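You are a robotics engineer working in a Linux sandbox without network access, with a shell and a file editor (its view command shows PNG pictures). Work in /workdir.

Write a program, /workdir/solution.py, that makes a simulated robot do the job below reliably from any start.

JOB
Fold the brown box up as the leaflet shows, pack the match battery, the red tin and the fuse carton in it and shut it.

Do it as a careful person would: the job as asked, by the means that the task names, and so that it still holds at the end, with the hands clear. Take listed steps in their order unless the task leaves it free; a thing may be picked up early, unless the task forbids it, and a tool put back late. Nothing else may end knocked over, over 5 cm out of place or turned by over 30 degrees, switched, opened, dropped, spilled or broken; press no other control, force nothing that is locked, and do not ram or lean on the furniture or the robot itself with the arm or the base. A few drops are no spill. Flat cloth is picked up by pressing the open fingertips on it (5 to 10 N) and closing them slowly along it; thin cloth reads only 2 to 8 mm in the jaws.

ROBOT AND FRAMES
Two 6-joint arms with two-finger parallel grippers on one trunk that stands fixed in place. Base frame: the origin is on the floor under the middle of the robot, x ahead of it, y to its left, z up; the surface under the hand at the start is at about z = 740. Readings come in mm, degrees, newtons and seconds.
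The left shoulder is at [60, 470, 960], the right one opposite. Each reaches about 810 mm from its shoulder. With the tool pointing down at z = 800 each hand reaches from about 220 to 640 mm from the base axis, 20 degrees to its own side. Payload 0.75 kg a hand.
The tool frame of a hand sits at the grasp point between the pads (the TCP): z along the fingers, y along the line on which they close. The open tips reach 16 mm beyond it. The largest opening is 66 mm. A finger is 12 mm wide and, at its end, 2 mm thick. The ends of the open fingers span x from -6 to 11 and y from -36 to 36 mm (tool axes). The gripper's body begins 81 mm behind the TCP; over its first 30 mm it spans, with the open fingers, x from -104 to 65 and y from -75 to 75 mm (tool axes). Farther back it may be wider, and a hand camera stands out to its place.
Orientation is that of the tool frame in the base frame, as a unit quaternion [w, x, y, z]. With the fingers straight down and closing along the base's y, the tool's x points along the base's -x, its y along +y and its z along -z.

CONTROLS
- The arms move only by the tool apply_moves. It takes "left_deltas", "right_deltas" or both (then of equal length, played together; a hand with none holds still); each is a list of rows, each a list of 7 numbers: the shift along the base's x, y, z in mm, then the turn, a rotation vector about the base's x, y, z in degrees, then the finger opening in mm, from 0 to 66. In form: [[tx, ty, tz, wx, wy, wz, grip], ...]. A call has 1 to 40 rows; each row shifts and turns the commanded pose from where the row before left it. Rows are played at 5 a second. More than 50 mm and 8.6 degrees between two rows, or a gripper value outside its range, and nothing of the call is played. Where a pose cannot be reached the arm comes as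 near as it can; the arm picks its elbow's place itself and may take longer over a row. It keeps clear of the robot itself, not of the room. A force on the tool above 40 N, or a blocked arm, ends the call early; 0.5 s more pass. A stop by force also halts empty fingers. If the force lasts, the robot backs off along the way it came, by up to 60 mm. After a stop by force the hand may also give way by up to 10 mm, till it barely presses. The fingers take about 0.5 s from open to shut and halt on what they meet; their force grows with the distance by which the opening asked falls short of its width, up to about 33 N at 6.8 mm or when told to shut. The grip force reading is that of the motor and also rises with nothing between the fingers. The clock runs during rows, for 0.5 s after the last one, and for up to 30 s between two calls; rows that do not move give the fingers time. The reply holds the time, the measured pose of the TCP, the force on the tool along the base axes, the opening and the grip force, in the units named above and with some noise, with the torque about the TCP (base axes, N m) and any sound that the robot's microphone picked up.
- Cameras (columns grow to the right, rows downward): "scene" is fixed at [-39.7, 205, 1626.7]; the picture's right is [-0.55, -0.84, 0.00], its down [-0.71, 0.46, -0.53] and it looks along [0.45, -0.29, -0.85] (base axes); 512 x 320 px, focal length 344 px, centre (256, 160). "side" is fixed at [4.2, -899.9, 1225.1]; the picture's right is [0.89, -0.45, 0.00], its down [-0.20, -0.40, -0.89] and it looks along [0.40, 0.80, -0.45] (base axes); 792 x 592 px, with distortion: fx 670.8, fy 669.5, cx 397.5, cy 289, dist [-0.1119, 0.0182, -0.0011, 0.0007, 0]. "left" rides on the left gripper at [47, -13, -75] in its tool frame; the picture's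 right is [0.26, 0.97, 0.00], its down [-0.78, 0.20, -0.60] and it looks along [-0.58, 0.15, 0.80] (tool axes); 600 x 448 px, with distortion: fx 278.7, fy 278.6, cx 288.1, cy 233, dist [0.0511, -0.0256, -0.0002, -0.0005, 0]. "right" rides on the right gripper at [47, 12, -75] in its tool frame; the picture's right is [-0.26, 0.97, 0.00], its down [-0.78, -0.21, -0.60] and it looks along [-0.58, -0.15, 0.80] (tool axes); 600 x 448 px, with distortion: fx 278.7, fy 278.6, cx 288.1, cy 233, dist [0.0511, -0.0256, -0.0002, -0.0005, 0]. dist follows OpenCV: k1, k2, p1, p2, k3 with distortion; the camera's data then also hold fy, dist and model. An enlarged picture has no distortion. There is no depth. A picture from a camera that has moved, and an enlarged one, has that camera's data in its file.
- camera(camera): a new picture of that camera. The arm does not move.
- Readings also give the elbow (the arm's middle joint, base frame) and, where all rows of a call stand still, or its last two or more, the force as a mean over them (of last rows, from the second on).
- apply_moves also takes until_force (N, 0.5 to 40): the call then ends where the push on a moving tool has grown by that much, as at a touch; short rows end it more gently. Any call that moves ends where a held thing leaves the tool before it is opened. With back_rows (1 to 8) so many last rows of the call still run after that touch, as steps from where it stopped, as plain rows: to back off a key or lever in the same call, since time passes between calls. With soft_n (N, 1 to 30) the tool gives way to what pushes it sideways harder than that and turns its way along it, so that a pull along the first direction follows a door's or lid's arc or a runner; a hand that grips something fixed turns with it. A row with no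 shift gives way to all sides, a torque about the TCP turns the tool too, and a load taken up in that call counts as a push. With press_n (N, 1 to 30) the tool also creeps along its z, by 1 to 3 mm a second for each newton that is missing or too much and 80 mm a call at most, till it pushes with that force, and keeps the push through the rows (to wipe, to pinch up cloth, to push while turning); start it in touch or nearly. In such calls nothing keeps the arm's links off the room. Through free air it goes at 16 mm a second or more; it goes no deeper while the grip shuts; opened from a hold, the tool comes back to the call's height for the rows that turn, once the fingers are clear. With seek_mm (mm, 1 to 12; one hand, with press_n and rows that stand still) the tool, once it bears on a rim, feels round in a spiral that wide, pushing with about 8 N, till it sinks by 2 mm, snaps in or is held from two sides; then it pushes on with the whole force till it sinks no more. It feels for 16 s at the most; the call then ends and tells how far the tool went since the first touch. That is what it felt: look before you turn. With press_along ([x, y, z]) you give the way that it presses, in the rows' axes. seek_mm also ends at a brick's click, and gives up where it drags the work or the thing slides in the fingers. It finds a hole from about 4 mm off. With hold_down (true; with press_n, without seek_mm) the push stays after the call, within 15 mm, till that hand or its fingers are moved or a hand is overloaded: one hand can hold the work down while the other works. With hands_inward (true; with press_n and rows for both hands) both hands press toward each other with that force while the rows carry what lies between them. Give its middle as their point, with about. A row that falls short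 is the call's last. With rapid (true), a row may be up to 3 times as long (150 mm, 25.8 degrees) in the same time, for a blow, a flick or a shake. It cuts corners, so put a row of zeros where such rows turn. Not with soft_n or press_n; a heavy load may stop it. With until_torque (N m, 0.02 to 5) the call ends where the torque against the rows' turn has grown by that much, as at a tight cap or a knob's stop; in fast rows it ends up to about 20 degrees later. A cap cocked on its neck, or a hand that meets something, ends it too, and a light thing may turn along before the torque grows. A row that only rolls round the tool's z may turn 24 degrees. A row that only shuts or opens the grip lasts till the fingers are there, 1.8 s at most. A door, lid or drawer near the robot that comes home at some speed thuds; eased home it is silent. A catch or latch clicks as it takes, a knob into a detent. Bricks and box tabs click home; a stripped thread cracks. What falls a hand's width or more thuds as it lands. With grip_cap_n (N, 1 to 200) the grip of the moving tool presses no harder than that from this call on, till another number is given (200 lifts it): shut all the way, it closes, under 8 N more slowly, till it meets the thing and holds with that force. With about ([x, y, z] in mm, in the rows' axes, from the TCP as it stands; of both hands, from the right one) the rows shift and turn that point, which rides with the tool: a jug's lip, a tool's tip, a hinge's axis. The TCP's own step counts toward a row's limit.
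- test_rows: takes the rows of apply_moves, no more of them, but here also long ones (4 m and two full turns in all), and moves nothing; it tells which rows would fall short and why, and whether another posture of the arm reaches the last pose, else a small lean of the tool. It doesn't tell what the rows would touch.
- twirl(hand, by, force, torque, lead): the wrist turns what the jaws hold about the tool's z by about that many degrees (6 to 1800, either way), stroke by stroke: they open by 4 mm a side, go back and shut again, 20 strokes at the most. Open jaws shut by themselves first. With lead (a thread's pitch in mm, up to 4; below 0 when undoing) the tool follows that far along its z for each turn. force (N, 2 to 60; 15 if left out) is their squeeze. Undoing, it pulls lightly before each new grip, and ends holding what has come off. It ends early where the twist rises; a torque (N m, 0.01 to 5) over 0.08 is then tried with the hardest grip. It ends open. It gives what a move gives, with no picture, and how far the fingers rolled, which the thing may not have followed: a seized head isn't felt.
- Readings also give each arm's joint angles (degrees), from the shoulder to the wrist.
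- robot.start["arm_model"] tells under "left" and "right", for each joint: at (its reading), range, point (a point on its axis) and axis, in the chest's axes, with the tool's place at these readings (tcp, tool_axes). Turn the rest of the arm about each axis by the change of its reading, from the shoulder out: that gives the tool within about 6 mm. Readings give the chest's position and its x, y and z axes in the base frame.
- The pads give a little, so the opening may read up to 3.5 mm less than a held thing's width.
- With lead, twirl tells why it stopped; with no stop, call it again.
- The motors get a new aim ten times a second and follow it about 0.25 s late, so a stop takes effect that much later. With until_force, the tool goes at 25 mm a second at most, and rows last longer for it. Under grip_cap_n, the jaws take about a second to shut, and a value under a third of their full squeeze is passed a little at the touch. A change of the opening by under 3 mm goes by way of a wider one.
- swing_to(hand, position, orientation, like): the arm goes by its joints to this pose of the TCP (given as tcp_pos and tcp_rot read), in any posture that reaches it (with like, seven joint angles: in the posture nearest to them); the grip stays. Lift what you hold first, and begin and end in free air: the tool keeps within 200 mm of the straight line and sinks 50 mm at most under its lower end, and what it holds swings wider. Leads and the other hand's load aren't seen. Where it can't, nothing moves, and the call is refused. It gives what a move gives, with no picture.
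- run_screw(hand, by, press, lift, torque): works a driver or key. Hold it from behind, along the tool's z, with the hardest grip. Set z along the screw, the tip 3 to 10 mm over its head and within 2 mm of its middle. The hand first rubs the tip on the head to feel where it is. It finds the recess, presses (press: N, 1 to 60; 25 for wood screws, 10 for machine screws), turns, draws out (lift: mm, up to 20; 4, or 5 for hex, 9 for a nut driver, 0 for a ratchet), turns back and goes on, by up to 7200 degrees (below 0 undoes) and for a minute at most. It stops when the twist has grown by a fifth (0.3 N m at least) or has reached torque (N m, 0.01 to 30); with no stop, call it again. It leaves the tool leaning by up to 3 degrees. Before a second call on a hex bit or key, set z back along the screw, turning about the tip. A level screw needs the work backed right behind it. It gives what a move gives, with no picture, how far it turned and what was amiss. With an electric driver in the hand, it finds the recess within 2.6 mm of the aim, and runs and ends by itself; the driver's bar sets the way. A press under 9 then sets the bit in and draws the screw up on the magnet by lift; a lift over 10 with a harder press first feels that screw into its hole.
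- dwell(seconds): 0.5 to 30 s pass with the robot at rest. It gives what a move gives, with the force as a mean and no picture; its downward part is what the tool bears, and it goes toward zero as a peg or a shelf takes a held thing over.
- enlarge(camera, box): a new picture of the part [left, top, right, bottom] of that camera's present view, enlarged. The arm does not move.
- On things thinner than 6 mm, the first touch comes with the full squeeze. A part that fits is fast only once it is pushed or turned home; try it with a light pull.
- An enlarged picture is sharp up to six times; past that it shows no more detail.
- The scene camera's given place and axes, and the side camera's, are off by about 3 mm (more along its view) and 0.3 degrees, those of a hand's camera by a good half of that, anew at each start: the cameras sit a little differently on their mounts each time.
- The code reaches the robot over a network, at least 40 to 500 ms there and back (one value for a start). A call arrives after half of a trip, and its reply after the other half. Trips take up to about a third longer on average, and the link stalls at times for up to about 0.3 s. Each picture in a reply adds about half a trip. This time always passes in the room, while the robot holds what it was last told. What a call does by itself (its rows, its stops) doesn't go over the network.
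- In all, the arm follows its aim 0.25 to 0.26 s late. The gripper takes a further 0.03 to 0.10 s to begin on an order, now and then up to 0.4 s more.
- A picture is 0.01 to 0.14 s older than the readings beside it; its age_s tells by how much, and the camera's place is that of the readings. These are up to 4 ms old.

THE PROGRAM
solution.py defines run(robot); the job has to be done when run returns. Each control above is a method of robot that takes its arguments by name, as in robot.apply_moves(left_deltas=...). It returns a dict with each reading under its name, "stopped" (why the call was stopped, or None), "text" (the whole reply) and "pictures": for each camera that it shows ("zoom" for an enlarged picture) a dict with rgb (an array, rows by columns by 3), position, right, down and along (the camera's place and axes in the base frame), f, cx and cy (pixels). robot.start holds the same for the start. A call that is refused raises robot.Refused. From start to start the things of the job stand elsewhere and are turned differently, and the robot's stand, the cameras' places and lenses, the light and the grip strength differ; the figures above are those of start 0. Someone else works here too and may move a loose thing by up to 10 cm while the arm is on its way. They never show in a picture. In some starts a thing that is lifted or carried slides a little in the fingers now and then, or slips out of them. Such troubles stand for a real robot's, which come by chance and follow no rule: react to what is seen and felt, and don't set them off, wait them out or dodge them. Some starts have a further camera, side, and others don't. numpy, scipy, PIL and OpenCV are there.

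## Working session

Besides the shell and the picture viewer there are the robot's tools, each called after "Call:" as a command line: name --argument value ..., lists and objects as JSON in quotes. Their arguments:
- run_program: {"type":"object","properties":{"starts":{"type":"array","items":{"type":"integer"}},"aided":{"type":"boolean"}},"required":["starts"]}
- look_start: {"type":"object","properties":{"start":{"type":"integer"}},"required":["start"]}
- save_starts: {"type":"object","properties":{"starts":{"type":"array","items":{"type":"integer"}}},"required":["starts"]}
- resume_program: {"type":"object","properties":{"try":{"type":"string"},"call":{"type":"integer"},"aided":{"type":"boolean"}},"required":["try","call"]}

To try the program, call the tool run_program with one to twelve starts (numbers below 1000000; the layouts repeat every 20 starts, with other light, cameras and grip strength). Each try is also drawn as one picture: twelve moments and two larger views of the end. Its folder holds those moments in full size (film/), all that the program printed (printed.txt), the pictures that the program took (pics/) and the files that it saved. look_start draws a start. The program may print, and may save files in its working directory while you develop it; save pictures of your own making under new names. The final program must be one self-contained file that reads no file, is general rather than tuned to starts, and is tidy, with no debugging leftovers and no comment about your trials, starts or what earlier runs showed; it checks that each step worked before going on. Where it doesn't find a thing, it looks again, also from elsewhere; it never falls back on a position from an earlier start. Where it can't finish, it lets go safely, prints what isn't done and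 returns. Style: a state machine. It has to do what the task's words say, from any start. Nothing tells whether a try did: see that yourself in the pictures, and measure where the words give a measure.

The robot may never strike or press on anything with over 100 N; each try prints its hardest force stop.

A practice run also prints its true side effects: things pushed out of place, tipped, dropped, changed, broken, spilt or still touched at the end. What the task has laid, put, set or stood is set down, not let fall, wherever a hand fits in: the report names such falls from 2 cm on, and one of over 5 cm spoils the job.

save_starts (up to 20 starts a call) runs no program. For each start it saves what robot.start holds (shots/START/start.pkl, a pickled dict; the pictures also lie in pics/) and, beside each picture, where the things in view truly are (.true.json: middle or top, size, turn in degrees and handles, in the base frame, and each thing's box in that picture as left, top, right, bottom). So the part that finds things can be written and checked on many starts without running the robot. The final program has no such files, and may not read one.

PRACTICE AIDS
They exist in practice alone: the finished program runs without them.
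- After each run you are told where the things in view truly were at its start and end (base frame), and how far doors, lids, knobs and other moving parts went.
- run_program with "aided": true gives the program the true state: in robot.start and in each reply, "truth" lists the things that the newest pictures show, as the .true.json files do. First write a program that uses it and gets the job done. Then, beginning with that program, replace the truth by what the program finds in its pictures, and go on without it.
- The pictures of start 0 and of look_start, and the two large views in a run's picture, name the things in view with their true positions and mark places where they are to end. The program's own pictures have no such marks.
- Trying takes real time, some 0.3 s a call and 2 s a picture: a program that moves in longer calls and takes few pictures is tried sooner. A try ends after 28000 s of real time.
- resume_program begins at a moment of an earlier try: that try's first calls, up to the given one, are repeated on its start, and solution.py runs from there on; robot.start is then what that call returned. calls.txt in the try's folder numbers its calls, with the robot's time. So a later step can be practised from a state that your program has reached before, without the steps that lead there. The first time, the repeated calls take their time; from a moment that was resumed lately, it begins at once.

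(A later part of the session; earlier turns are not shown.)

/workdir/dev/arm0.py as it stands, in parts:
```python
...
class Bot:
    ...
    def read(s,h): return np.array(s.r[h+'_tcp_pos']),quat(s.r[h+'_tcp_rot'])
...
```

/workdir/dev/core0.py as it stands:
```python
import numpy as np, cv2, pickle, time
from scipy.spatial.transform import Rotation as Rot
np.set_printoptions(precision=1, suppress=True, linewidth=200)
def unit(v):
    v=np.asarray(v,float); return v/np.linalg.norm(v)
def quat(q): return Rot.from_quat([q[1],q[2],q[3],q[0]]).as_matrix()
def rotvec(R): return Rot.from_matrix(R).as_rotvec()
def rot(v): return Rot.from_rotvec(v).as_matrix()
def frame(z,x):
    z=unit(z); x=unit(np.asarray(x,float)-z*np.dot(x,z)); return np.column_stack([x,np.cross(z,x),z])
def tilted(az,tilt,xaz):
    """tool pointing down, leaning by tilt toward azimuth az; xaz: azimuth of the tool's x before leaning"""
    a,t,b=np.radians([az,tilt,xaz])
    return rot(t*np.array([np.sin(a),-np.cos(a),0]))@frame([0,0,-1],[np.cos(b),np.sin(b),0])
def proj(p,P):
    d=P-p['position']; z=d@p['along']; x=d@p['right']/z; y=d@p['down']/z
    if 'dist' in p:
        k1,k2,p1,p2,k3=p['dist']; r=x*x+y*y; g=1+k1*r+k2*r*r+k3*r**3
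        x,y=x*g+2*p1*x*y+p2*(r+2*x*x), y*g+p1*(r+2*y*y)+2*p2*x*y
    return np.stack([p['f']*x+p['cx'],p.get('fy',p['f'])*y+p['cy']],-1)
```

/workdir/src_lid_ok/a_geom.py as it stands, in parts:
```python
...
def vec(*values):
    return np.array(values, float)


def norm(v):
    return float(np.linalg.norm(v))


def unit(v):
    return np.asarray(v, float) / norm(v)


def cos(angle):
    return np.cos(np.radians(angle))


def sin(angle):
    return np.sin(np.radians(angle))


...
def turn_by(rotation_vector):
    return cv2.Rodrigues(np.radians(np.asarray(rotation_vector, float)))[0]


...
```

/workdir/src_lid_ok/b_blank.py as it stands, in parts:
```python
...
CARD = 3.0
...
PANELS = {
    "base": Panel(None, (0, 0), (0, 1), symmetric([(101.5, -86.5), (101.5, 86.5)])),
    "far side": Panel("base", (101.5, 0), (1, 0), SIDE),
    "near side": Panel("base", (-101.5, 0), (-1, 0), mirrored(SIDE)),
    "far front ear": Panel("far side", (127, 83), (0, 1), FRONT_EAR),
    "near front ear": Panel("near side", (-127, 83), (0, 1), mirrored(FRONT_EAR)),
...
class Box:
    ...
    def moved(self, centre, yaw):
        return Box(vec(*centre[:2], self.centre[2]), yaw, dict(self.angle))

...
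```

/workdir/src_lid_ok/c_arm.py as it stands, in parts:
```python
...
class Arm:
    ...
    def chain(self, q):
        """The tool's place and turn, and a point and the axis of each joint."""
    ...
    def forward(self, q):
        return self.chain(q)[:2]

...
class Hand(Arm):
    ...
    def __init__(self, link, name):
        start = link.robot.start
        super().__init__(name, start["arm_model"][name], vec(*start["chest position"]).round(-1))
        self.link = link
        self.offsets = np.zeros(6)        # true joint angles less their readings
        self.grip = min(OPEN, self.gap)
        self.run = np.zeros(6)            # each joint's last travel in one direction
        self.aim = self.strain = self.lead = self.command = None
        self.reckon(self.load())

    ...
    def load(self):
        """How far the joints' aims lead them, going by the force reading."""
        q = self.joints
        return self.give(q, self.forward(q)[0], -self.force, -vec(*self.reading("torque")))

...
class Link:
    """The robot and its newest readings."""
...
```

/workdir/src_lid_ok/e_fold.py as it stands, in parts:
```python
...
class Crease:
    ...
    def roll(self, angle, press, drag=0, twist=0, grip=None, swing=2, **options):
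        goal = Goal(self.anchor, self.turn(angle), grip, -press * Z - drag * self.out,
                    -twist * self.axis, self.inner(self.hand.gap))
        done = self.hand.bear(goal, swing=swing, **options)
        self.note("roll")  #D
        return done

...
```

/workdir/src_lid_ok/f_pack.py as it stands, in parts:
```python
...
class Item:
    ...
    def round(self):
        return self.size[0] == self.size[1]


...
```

```bash
cd /workdir && python3 my/cal2.py; python3 - <<'E'
import cv2,numpy as np
ims=[]
for k in range(20):
    im=cv2.imread(f'/workdir/shots/{k}/pics/000_right.png'); cv2.putText(im,str(k),(5,40),0,1.4,(0,0,255),3); ims.append(cv2.resize(im,None,fx=.6,fy=.6,interpolation=cv2.INTER_AREA))
cv2.imwrite('/workdir/my/a.png',np.vstack([np.hstack(ims[i:i+5]) for i in range(0,20,5)]))
E
```

```text
004_start18 right 20 fk err [0.5 0.6 0.6 0.1 0.1 0.1]
   off [ 2.33 -0.4   1.36 -3.08 -4.39  1.56] rms [3.17 2.53 1.6  0.33 0.61 0.34]
   off+grav [ 2.34 -0.65 -0.32 -3.09 -4.36  1.6   0.03  0.52  0.41 -2.18] rms [3.11 2.4  1.28 0.31 0.66 0.32]
   off+grav+base [  0.78  -0.73  -1.01  -3.09  -3.64   0.22   0.03   0.55   0.92  -0.61 -10.9    7.3   -3.4 ] rms [2.13 1.35 1.32 0.29 0.54 0.24]
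   cmd-meas [ 0.2  1.4 -1.3] [2.6 2.8 2.5]
004_start18 left 20 fk err [0.6 0.6 0.7 0.2 0.1 0.1]
   off [ 0.64  0.54 -0.61 -2.61  0.58 -1.19] rms [1.52 1.84 1.73 0.29 0.4  0.21]
   off+grav [ 0.63  0.98 -1.48 -2.6   0.55 -1.21 -0.06  0.26 -0.83 -0.37] rms [1.53 1.76 1.61 0.3  0.42 0.21]
   off+grav+base [ 0.69  0.25 -0.73 -2.59  0.07 -1.17 -0.03  0.36 -0.27 -0.75  2.48 -2.75  1.21] rms [1.43 1.61 1.56 0.3  0.4  0.25]
   cmd-meas [ 1.6 -1.3 -1.9] [1.2 2.7 6.8]
004_start15 right 11 fk err [0.4 0.5 0.4 0.1 0.1 0.1]
   off [-0.1   0.26  0.07  0.8  -0.28 -4.22] rms [1.44 2.47 1.68 0.3  0.31 0.24]
   off+grav [-0.11  0.47 -1.91  0.81 -0.39 -4.24 -0.04  0.63 -0.19  0.29] rms [1.64 2.18 1.2  0.35 0.35 0.26]
   off+grav+base [-0.16 -0.75 -1.38  0.83 -0.08 -4.24  0.03  0.58  0.36  0.75  1.28  2.01 -3.65] rms [1.59 2.04 1.16 0.35 0.38 0.22]
   cmd-meas [ 0.8  0.7 -0.9] [3.1 2.7 3.7]
004_start15 left 16 fk err [0.5 0.4 0.6 0.1 0.1 0.1]
   off [-0.98 -0.03 -0.54  1.35  2.42  2.3 ] rms [2.17 1.43 1.21 0.6  0.45 0.33]
   off+grav [-0.99 -0.68 -0.5   1.36  2.37  2.29  0.09 -0.02 -0.22  0.59] rms [2.09 1.43 1.22 0.62 0.44 0.33]
   off+grav+base [ 0.59 -0.75  0.82  1.32  1.9   3.72  0.07 -0.16  0.19  0.11 13.4   5.76  2.14] rms [1.41 0.95 1.15 0.42 0.43 0.28]
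   cmd-meas [0.7 0.1 1.3] [20.6 10.4  4.1]
```

View /workdir/my/a.png

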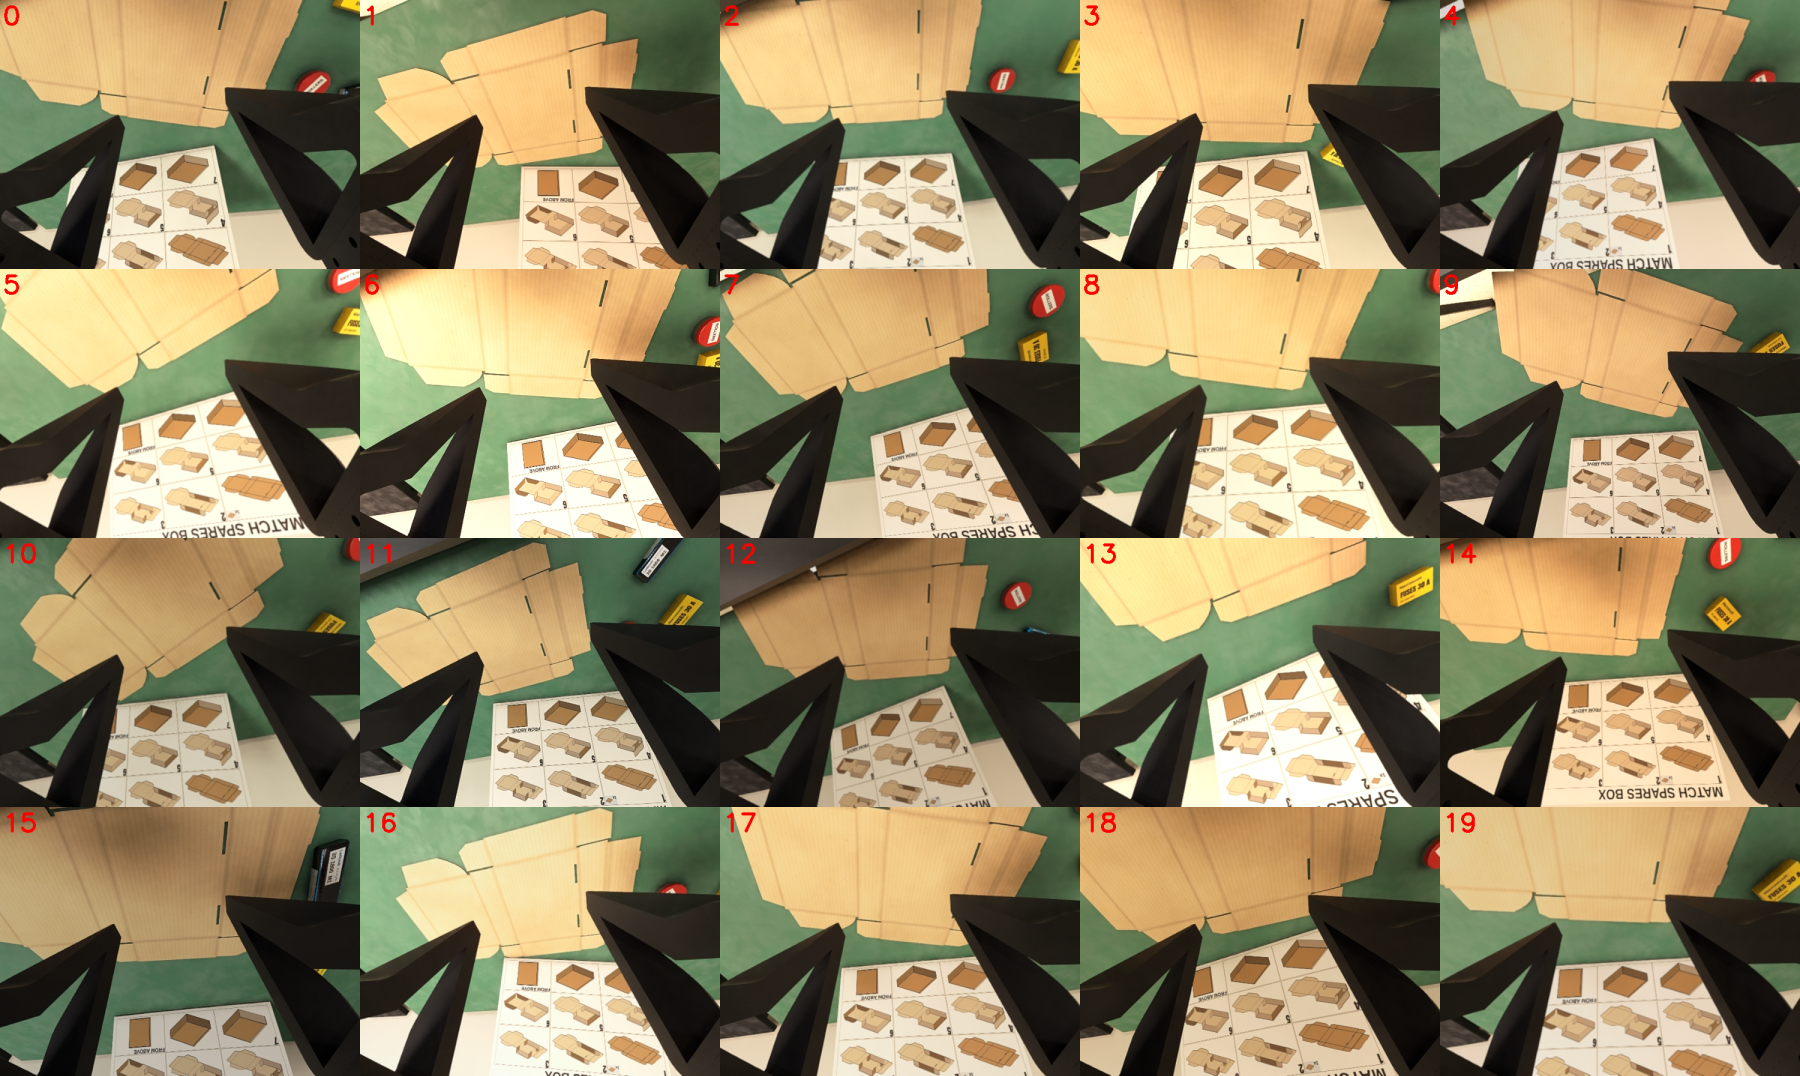

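```bash
cd /workdir && cat > src/d_sight.py <<'E'

# ---------------------------------------------------------------- pictures

def sample(image, pixels, outside=0.0):
    return ndimage.map_coordinates(image, [pixels[..., 1], pixels[..., 0]], order=1, cval=outside)


class View:
    """A picture and its camera."""

    def __init__(self, picture, hand=None):
        self.focal = vec(picture["f"], picture.get("fy", picture["f"]))
        self.middle = vec(picture["cx"], picture["cy"])
        self.distortion = vec(*picture.get("dist", [0] * 5))
        self.place = vec(*picture["position"])
        self.axes = np.column_stack([picture[key] for key in ("right", "down", "along")])
        self.hand = hand
        if hand:
            place, turn = hand.read_pose
            self.joints = hand.joints
            self.place, self.axes = (self.place - place) @ turn, turn.T @ self.axes
        self.rgb = cv2.GaussianBlur(picture["rgb"].astype(np.float32), (0, 0), .7)
        red, green, blue = np.moveaxis(self.rgb, 2, 0)
        self.warmth = red - green
        self.mat = ((green - red > .07 * (green + red) + 2) & (green > 1.1 * blue)).astype(np.float32)
        self.card = ((red > .97 * green) & (red < 2.1 * green) & (blue < .86 * red)
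                     & (blue > .22 * red) & (red > 45) & (red - blue > 22)).astype(np.float32)

    def pose(self, errors=None):
        if not self.hand:
            return self.place, self.axes
        errors = self.hand.errors if errors is None else errors
        place, turn = self.hand.forward(self.joints + errors[:6])
        return place + turn @ (self.place + errors[6:9]), turn @ turn_by(errors[9:12]) @ self.axes

    def project(self, points, pose=None):
        """Pixels; points behind or far beside the camera come to lie well outside the picture."""
        place, axes = pose or self.pose()
        seen = (points - place) @ axes
        depth = np.maximum(seen[..., 2], np.linalg.norm(seen[..., :2], axis=-1) / 2.2 + 1e-6)
        x, y = seen[..., 0] / depth, seen[..., 1] / depth
        k1, k2, p1, p2, k3 = self.distortion
        r = np.minimum(x * x + y * y, 2)
        grow = 1 + r * (k1 + r * (k2 + r * k3))
        return self.middle + self.focal * np.stack([x * grow + 2 * p1 * x * y + p2 * (r + 2 * x * x),
                                                    y * grow + 2 * p2 * x * y + p1 * (r + 2 * y * y)], -1)

    def cover(self, outlines, shrink=1):
        """The part of the picture that these flat polygons fill."""
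        mask = np.zeros(np.array(self.mat.shape) // shrink, np.uint8)
        pixels = self.project(np.concatenate(outlines))
        pixels = np.round(((pixels + .5) / shrink - .5) * 16).astype(np.int32)
        for polygon in np.split(pixels, np.cumsum([len(outline) for outline in outlines[:-1]])):
            cv2.fillPoly(mask, [polygon], 1, shift=4)
        return mask

    def edges(self, pixels, normals, reach):
        """Where the card ends and the mat begins, along each normal; NaN where that is not seen."""
        steps = np.arange(-reach - 4, reach + 4.1, .5)
        line = pixels[:, None] + steps[:, None] * normals[:, None]
        warmth, card, mat = (sample(image, line) for image in (self.warmth, self.card, self.mat))
        k = np.arange(8, len(steps) - 9)
        outside = warmth[:, k + 7]
        half = (outside + np.clip(warmth[:, k - 6], 0, -outside)) / 2
        before, after = warmth[:, k] - half, warmth[:, k + 1] - half
        crossing = (before > 0) & (after <= 0) & (card[:, k - 7] > .5) & (mat[:, k + 7] > .5)
        offsets = np.where(crossing, steps[k] + .5 * before / np.maximum(before - after, 1e-6), np.inf)
        nearest = offsets[np.arange(len(pixels)), abs(offsets).argmin(1)]
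        return np.where(np.isfinite(nearest), nearest, np.nan)


def rim_points():
    """Points along the edges of all panels: the panel's number, the point and the outward normal."""
    numbers, points, normals = [], [], []
    for number, panel in enumerate(PANELS.values()):
        corners = np.array(panel.outline, float)
        for a, b in zip(corners, np.roll(corners, -1, 0)):
            count = int(norm(b - a) / 6)
            along = unit(b - a)
            normal = vec(along[1], -along[0]) * np.sign(cv2.contourArea(np.float32(corners), True))
            for part in (np.arange(count) + .5) / max(count, 1):
                numbers.append(number)
                points.append([*(a + (b - a) * part), CARD / 2])
                normals.append([*normal, 0])
    return np.array(numbers), np.array(points), np.array(normals)


RIM_PANEL, RIM, RIM_NORMAL = rim_points()


def panel_frames(box):
    turns, shifts = zip(*box.frames().values())
    return np.array(turns), np.array(shifts)


def placed(frames, panels, points):
    turns, shifts = frames
    return np.einsum("nij,nj->ni", turns[panels], points) + shifts[panels]


class Outline:
    """Points of the box's outline against the mat, paired with where a view shows them."""

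    def __init__(self, view, box, reach):
        frames, pose = panel_frames(box), view.pose()
        turns = frames[0][RIM_PANEL]
        points = placed(frames, RIM_PANEL, RIM)
        face, outward = turns[:, :, 2], np.einsum("nij,nj->ni", turns, RIM_NORMAL)
        tangent = np.cross(face, outward)
        across = np.cross(points - pose[0], tangent)
        across /= np.linalg.norm(across, axis=1, keepdims=True)
        across *= np.sign((across * outward).sum(1, keepdims=True))
        edge = np.sign((across * face).sum(1, keepdims=True)) * CARD / 2
        pixels = view.project(points + edge * face, pose)
        along = view.project(points + edge * face + tangent, pose) - pixels
        normals = along[:, ::-1] * [1, -1] / (np.linalg.norm(along, axis=1, keepdims=True) + 1e-9)
        normals *= np.sign((normals * (view.project(points + edge * face + across, pose) - pixels))
                           .sum(1, keepdims=True))
        covered = view.cover(list(box.corners().values()))
        free = np.all([sample(covered, pixels + step * normals, 1) == 0 for step in (2, 4, 6)], 0)
        offsets = view.edges(pixels[free], normals[free], reach)
        found = np.isfinite(offsets)
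        chosen = np.flatnonzero(free)[found]
        self.view, self.panels, self.normals = view, RIM_PANEL[chosen], normals[chosen]
        self.points = RIM[chosen] + edge[chosen] * Z
        self.pixels = pixels[chosen] + offsets[found, None] * self.normals

    def misses(self, frames, errors=None):
        pixels = self.view.project(placed(frames, self.panels, self.points), self.view.pose(errors))
        return ((self.pixels - pixels) * self.normals).sum(1)
E
cat > my/base.py <<'E'
import pickle,sys,time,glob,json
exec(''.join(open(f'/workdir/src/{f}').read() for f in('a_geom.py','b_blank.py','c_arm.py','d_sight.py')))
np.set_printoptions(precision=2,suppress=True,linewidth=200)
class FakeRobot:
    def __init__(s,start): s.start=start
def box_of(truth):
    T={t['name']:t for t in truth}; t=T['brown box']
    return Box(vec(*t['centre'][:2],740),t['yaw']%360-180)
E
cat > my/b1.py <<'E'
exec(open('my/base.py').read())
def tau(h,q):
    p,R,pt,ax=h.chain(q)
    masses=[(.8,(pt[1]+pt[2])/2,1),(.75,(pt[2]+pt[4])/2,2),(.9,p-R[:,2]*125-R[:,0]*10,5)]
    return np.array([sum(m*9.81*np.dot(np.cross((c-pt[j])/1000,[0,0,-1]),ax[j]) for m,c,k in masses if j<=k) for j in range(6)])
for run in('004_start18','004_start15'):
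    D=pickle.load(open(f'runs/{run}/log.pkl','rb')); link=Link(FakeRobot(D['start'])); box=box_of(D['start']['truth']); views=[]
    for h in(link.left,link.right): h.errors=np.zeros(12); h.prev=None
    for l in D['log']:
        link.reply={**l['reading'],**l['reply']}; h=getattr(link,l['cam']); v=View(l['reply']['pictures'][l['cam']],h); v.tau=tau(h,v.joints); v.age=l['reply']['pictures'][l['cam']]['age_s']
        v.dir=np.zeros(6) if h.prev is None else np.tanh(v.joints-h.prev); h.prev=v.joints; views.append(v)
    true=box.centre.copy(),box.yaw
    def fit(terms,reaches):
        n=12+6*len(terms); sd=np.r_[[1.5,1,1,3,3,3],[1.5]*3,[.17]*3,[.5]*(n-12)]
        x=np.r_[box.centre[:2],box.yaw,0,link.left.errors,np.zeros(n-12),link.right.errors,np.zeros(n-12)]
        def err(x,v):
            e=x[4:4+n] if v.hand.name=='left' else x[4+n:]; o=e[:12].copy()
            for i,t in enumerate(terms): o[:6]+=e[12+6*i:18+6*i]*t(v)
            return o
        for reach in reaches:
            O=[Outline(v,box,reach) for v in views]
            def res(x):
                f=panel_frames(box.moved(x[:2],x[2])); return np.concatenate([o.misses(f,err(x,o.view))-x[3] for o in O]+[x[4:]/np.r_[sd,sd]*2])
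            r=least_squares(res,x,loss='soft_l1',f_scale=max(.7,reach/8),max_nfev=5); x=r.x
            box.centre[:2]=x[:2]; box.yaw=x[2]; link.left.errors=x[4:16]; link.right.errors=x[4+n:16+n]
        m=r.fun[:-2*n]; print('  n',len(m),'med %.2f rms %.2f'%(np.median(abs(m)),np.sqrt(np.mean(np.minimum(m*m,9)))),'box',x[:2]-true[0][:2],x[2]-true[1],'bias',x[3]); print('   L',x[4:4+n],'\n   R',x[4+n:])
        return O,x,err
    t=time.time(); print(run); O,x,err=fit([],(50,30,15,8,5)); print(time.time()-t)
    f=panel_frames(box); print([round(float(np.median(abs(o.misses(f)-x[3]))),1) if len(o.points) else 0 for o in O])
    print('grav'); fit([lambda v:v.tau],(6,))
    print('dir'); fit([lambda v:v.dir],(6,))
    print('sign'); fit([lambda v:np.tanh(v.tau/.05)],(6,))
    print('cos'); fit([lambda v:sin(v.joints),lambda v:cos(v.joints)],(6,))
E
python3 my/b1.py
```

```text
004_start18
  n 2070 med 0.78 rms 1.33 box [0.17 0.22] 1.1381149217673094 bias 1.331050303720086
   L [ 0.5   0.1  -0.14 -2.42  0.48 -0.4  -0.26  0.05  0.17  0.04 -0.13  0.36] 
   R [ 2.08  0.72 -0.24 -3.16 -3.04  0.21 -0.21 -0.06  0.16 -0.06 -0.36  0.23]
2.7198829650878906
[7.2, 3.2, 0.7, 1.9, 1.8, 0.8, 1.2, 2.6, 0.6, 1.8, 0.7, 4.1, 0.5, 0.6, 0, 4.3, 1.0, 1.3, 0.6, 2.0, 7.2, 2.4, 2.0, 0.8, 0.8, 1.7, 0.2, 0.5, 0.9, 0.6, 0.4, 0.3, 0.5, 0.6, 0.6, 0.5, 0.2, 0.8, 1.0, 1.1, 0.5, 0.8, 0.9, 0.9]
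grav
  n 3271 med 1.22 rms 1.65 box [0.7  1.03] 1.0213165506472435 bias 1.662232905889644
   L [ 0.34  0.52 -0.1  -2.4   0.29 -0.4  -0.59  0.07  0.25 -0.03 -0.13  0.38 -0.   -0.08  0.05 -0.19  0.06 -0.01] 
   R [ 2.48 -0.45 -0.09 -3.59 -3.72  0.57  0.07  0.07  0.28 -0.32 -0.45  0.49  0.    0.06  0.22  0.33 -0.36  0.02]
dir
  n 1954 med 1.22 rms 1.75 box [0.69 1.06] 1.0424752404666742 bias 0.11582477471999884
   L [ 0.44  0.26 -0.23 -2.49  0.33 -0.46 -0.61  0.04  0.23  0.05 -0.16  0.46 -0.26 -0.15  0.04  0.04  0.07 -0.06] 
   R [ 2.24 -0.16  0.08 -3.77 -3.69  0.61  0.11  0.08  0.32 -0.41 -0.13  0.53 -0.04 -0.02  0.05 -0.07  0.1   0.  ]
sign
  n 2601 med 1.61 rms 1.94 box [0.69 1.06] 1.0424752404666742 bias 0.0
   L [ 0.44  0.26 -0.23 -2.49  0.33 -0.46 -0.61  0.04  0.23  0.05 -0.16  0.46  0.    0.    0.    0.    0.    0.  ] 
   R [ 2.24 -0.16  0.08 -3.77 -3.69  0.61  0.11  0.08  0.32 -0.41 -0.13  0.53  0.    0.    0.    0.    0.    0.  ]
cos
  n 2601 med 1.61 rms 1.94 box [0.69 1.06] 1.0424752404666742 bias 0.0
   L [ 0.44  0.26 -0.23 -2.49  0.33 -0.46 -0.61  0.04  0.23  0.05 -0.16  0.46  0.    0.    0.    0.    0.    0.    0.    0.    0.    0.    0.    0.  ] 
   R [ 2.24 -0.16  0.08 -3.77 -3.69  0.61  0.11  0.08  0.32 -0.41 -0.13  0.53  0.    0.    0.    0.    0.    0.    0.    0.    0.    0.    0.    0.  ]
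004_start15
  n 2855 med 0.39 rms 0.81 box [-3.35  1.47] 0.8255388077534898 bias 0.3115959263909799
   L [-0.64 -0.79  0.61  1.24  1.91  3.18 -0.   -0.26 -0.83 -0.33  0.29  0.05] 
   R [-0.01  0.45 -0.4   0.84  0.17 -4.33  0.03  1.31  0.28 -0.05 -0.22 -0.27]
4.128277778625488
[0.5, 0.2, 0.5, 0.4, 0.6, 0.4, 0.3, 0.3, 0.4, 0.5, 0.4, 1.0, 0.5, 0.5, 0.3, 0.9, 0.2, 0.8, 1.5, 0.6, 0.5, 0.2, 0.4, 0.2, 0.8, 0.6, 1.0, 0.3, 0.5, 0.3, 0.2, 1.5, 0.6, 0.4, 0.4, 0.2, 0.2, 0.4, 0.2, 0.2, 0.3, 0.2, 0.5, 0.5]
grav
  n 2863 med 0.35 rms 0.77 box [-5.71 -0.49] 0.6265368111155176 bias 0.33851239971768066
   L [-0.34 -0.96  0.62  1.28  1.97  3.13 -0.05 -0.25 -1.12 -0.31  0.28 -0.06  0.    0.04 -0.05 -0.29 -0.01 -0.1 ] 
   R [ 0.08 -1.27  0.82  0.84 -0.4  -8.43 -1.21  4.62  1.6  -0.07 -0.13  3.87  0.    0.11  0.04 -0.2  -0.14 -0.02]
dir
  n 2093 med 1.50 rms 1.90 box [-5.71 -0.49] 0.6265368111155176 bias 0.0
   L [-0.34 -0.96  0.62  1.28  1.97  3.13 -0.05 -0.25 -1.12 -0.31  0.28 -0.06  0.    0.    0.    0.    0.    0.  ] 
   R [ 0.08 -1.27  0.82  0.84 -0.4  -8.43 -1.21  4.62  1.6  -0.07 -0.13  3.87  0.    0.    0.    0.    0.    0.  ]
sign
  n 2093 med 1.50 rms 1.90 box [-5.71 -0.49] 0.6265368111155176 bias 0.0
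   L [-0.34 -0.96  0.62  1.28  1.97  3.13 -0.05 -0.25 -1.12 -0.31  0.28 -0.06  0.    0.    0.    0.    0.    0.  ] 
   R [ 0.08 -1.27  0.82  0.84 -0.4  -8.43 -1.21  4.62  1.6  -0.07 -0.13  3.87  0.    0.    0.    0.    0.    0.  ]
cos
  n 2093 med 1.50 rms 1.90 box [-5.71 -0.49] 0.6265368111155176 bias 0.0
   L [-0.34 -0.96  0.62  1.28  1.97  3.13 -0.05 -0.25 -1.12 -0.31  0.28 -0.06  0.    0.    0.    0.    0.    0.    0.    0.    0.    0.    0.    0.  ] 
   R [ 0.08 -1.27  0.82  0.84 -0.4  -8.43 -1.21  4.62  1.6  -0.07 -0.13  3.87  0.    0.    0.    0.    0.    0.    0.    0.    0.    0.    0.    0.  ]
```

```bash
cd /workdir; ls; ls src my; wc -l src/*; cat mk.sh d.sh
```

```text
__pycache__
d.sh
dbg.txt
dev
mk.sh
my
pics
runs
sheet.py
shots
solution.py
src
src_lid_ok
start0
my:
a.png
b1.py
base.py
cal.py
cal2.py
cal_004_start15.pkl
cal_004_start18.pkl
geo.py
kq.py
kq2.py
lay.py
leaf.png
outl.py
rect.png
rect.py
scenes_a.png
scenes_b.png
slot.py
stat.py
stiff.py
stiff2.py
stiff3.py
t.py
top.py

src:
a_geom.py
b_blank.py
c_arm.py
d_sight.py
e_fold.py
f_pack.py
t1.py
t2.py
t3.py
t4.py
t5.py
t6.py
t7.py
t8.py
z_dev.py
   83 src/a_geom.py
   94 src/b_blank.py
  291 src/c_arm.py
  130 src/d_sight.py
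  300 src/e_fold.py
  178 src/f_pack.py
    7 src/t1.py
    7 src/t2.py
    7 src/t3.py
   12 src/t4.py
   11 src/t5.py
   10 src/t6.py
   10 src/t7.py
    8 src/t8.py
   63 src/z_dev.py
 1211 total
cd /workdir/src; cat a_*.py b_*.py c_*.py $(ls d_*.py 2>/dev/null) e_*.py $(ls f_*.py g_*.py 2>/dev/null) z_dev.py $1.py > ../solution.py; cd ..; python3 -m py_compile solution.py
cat $(ls -dt runs/*|head -1)/dbg.txt | cut -c1-260
```

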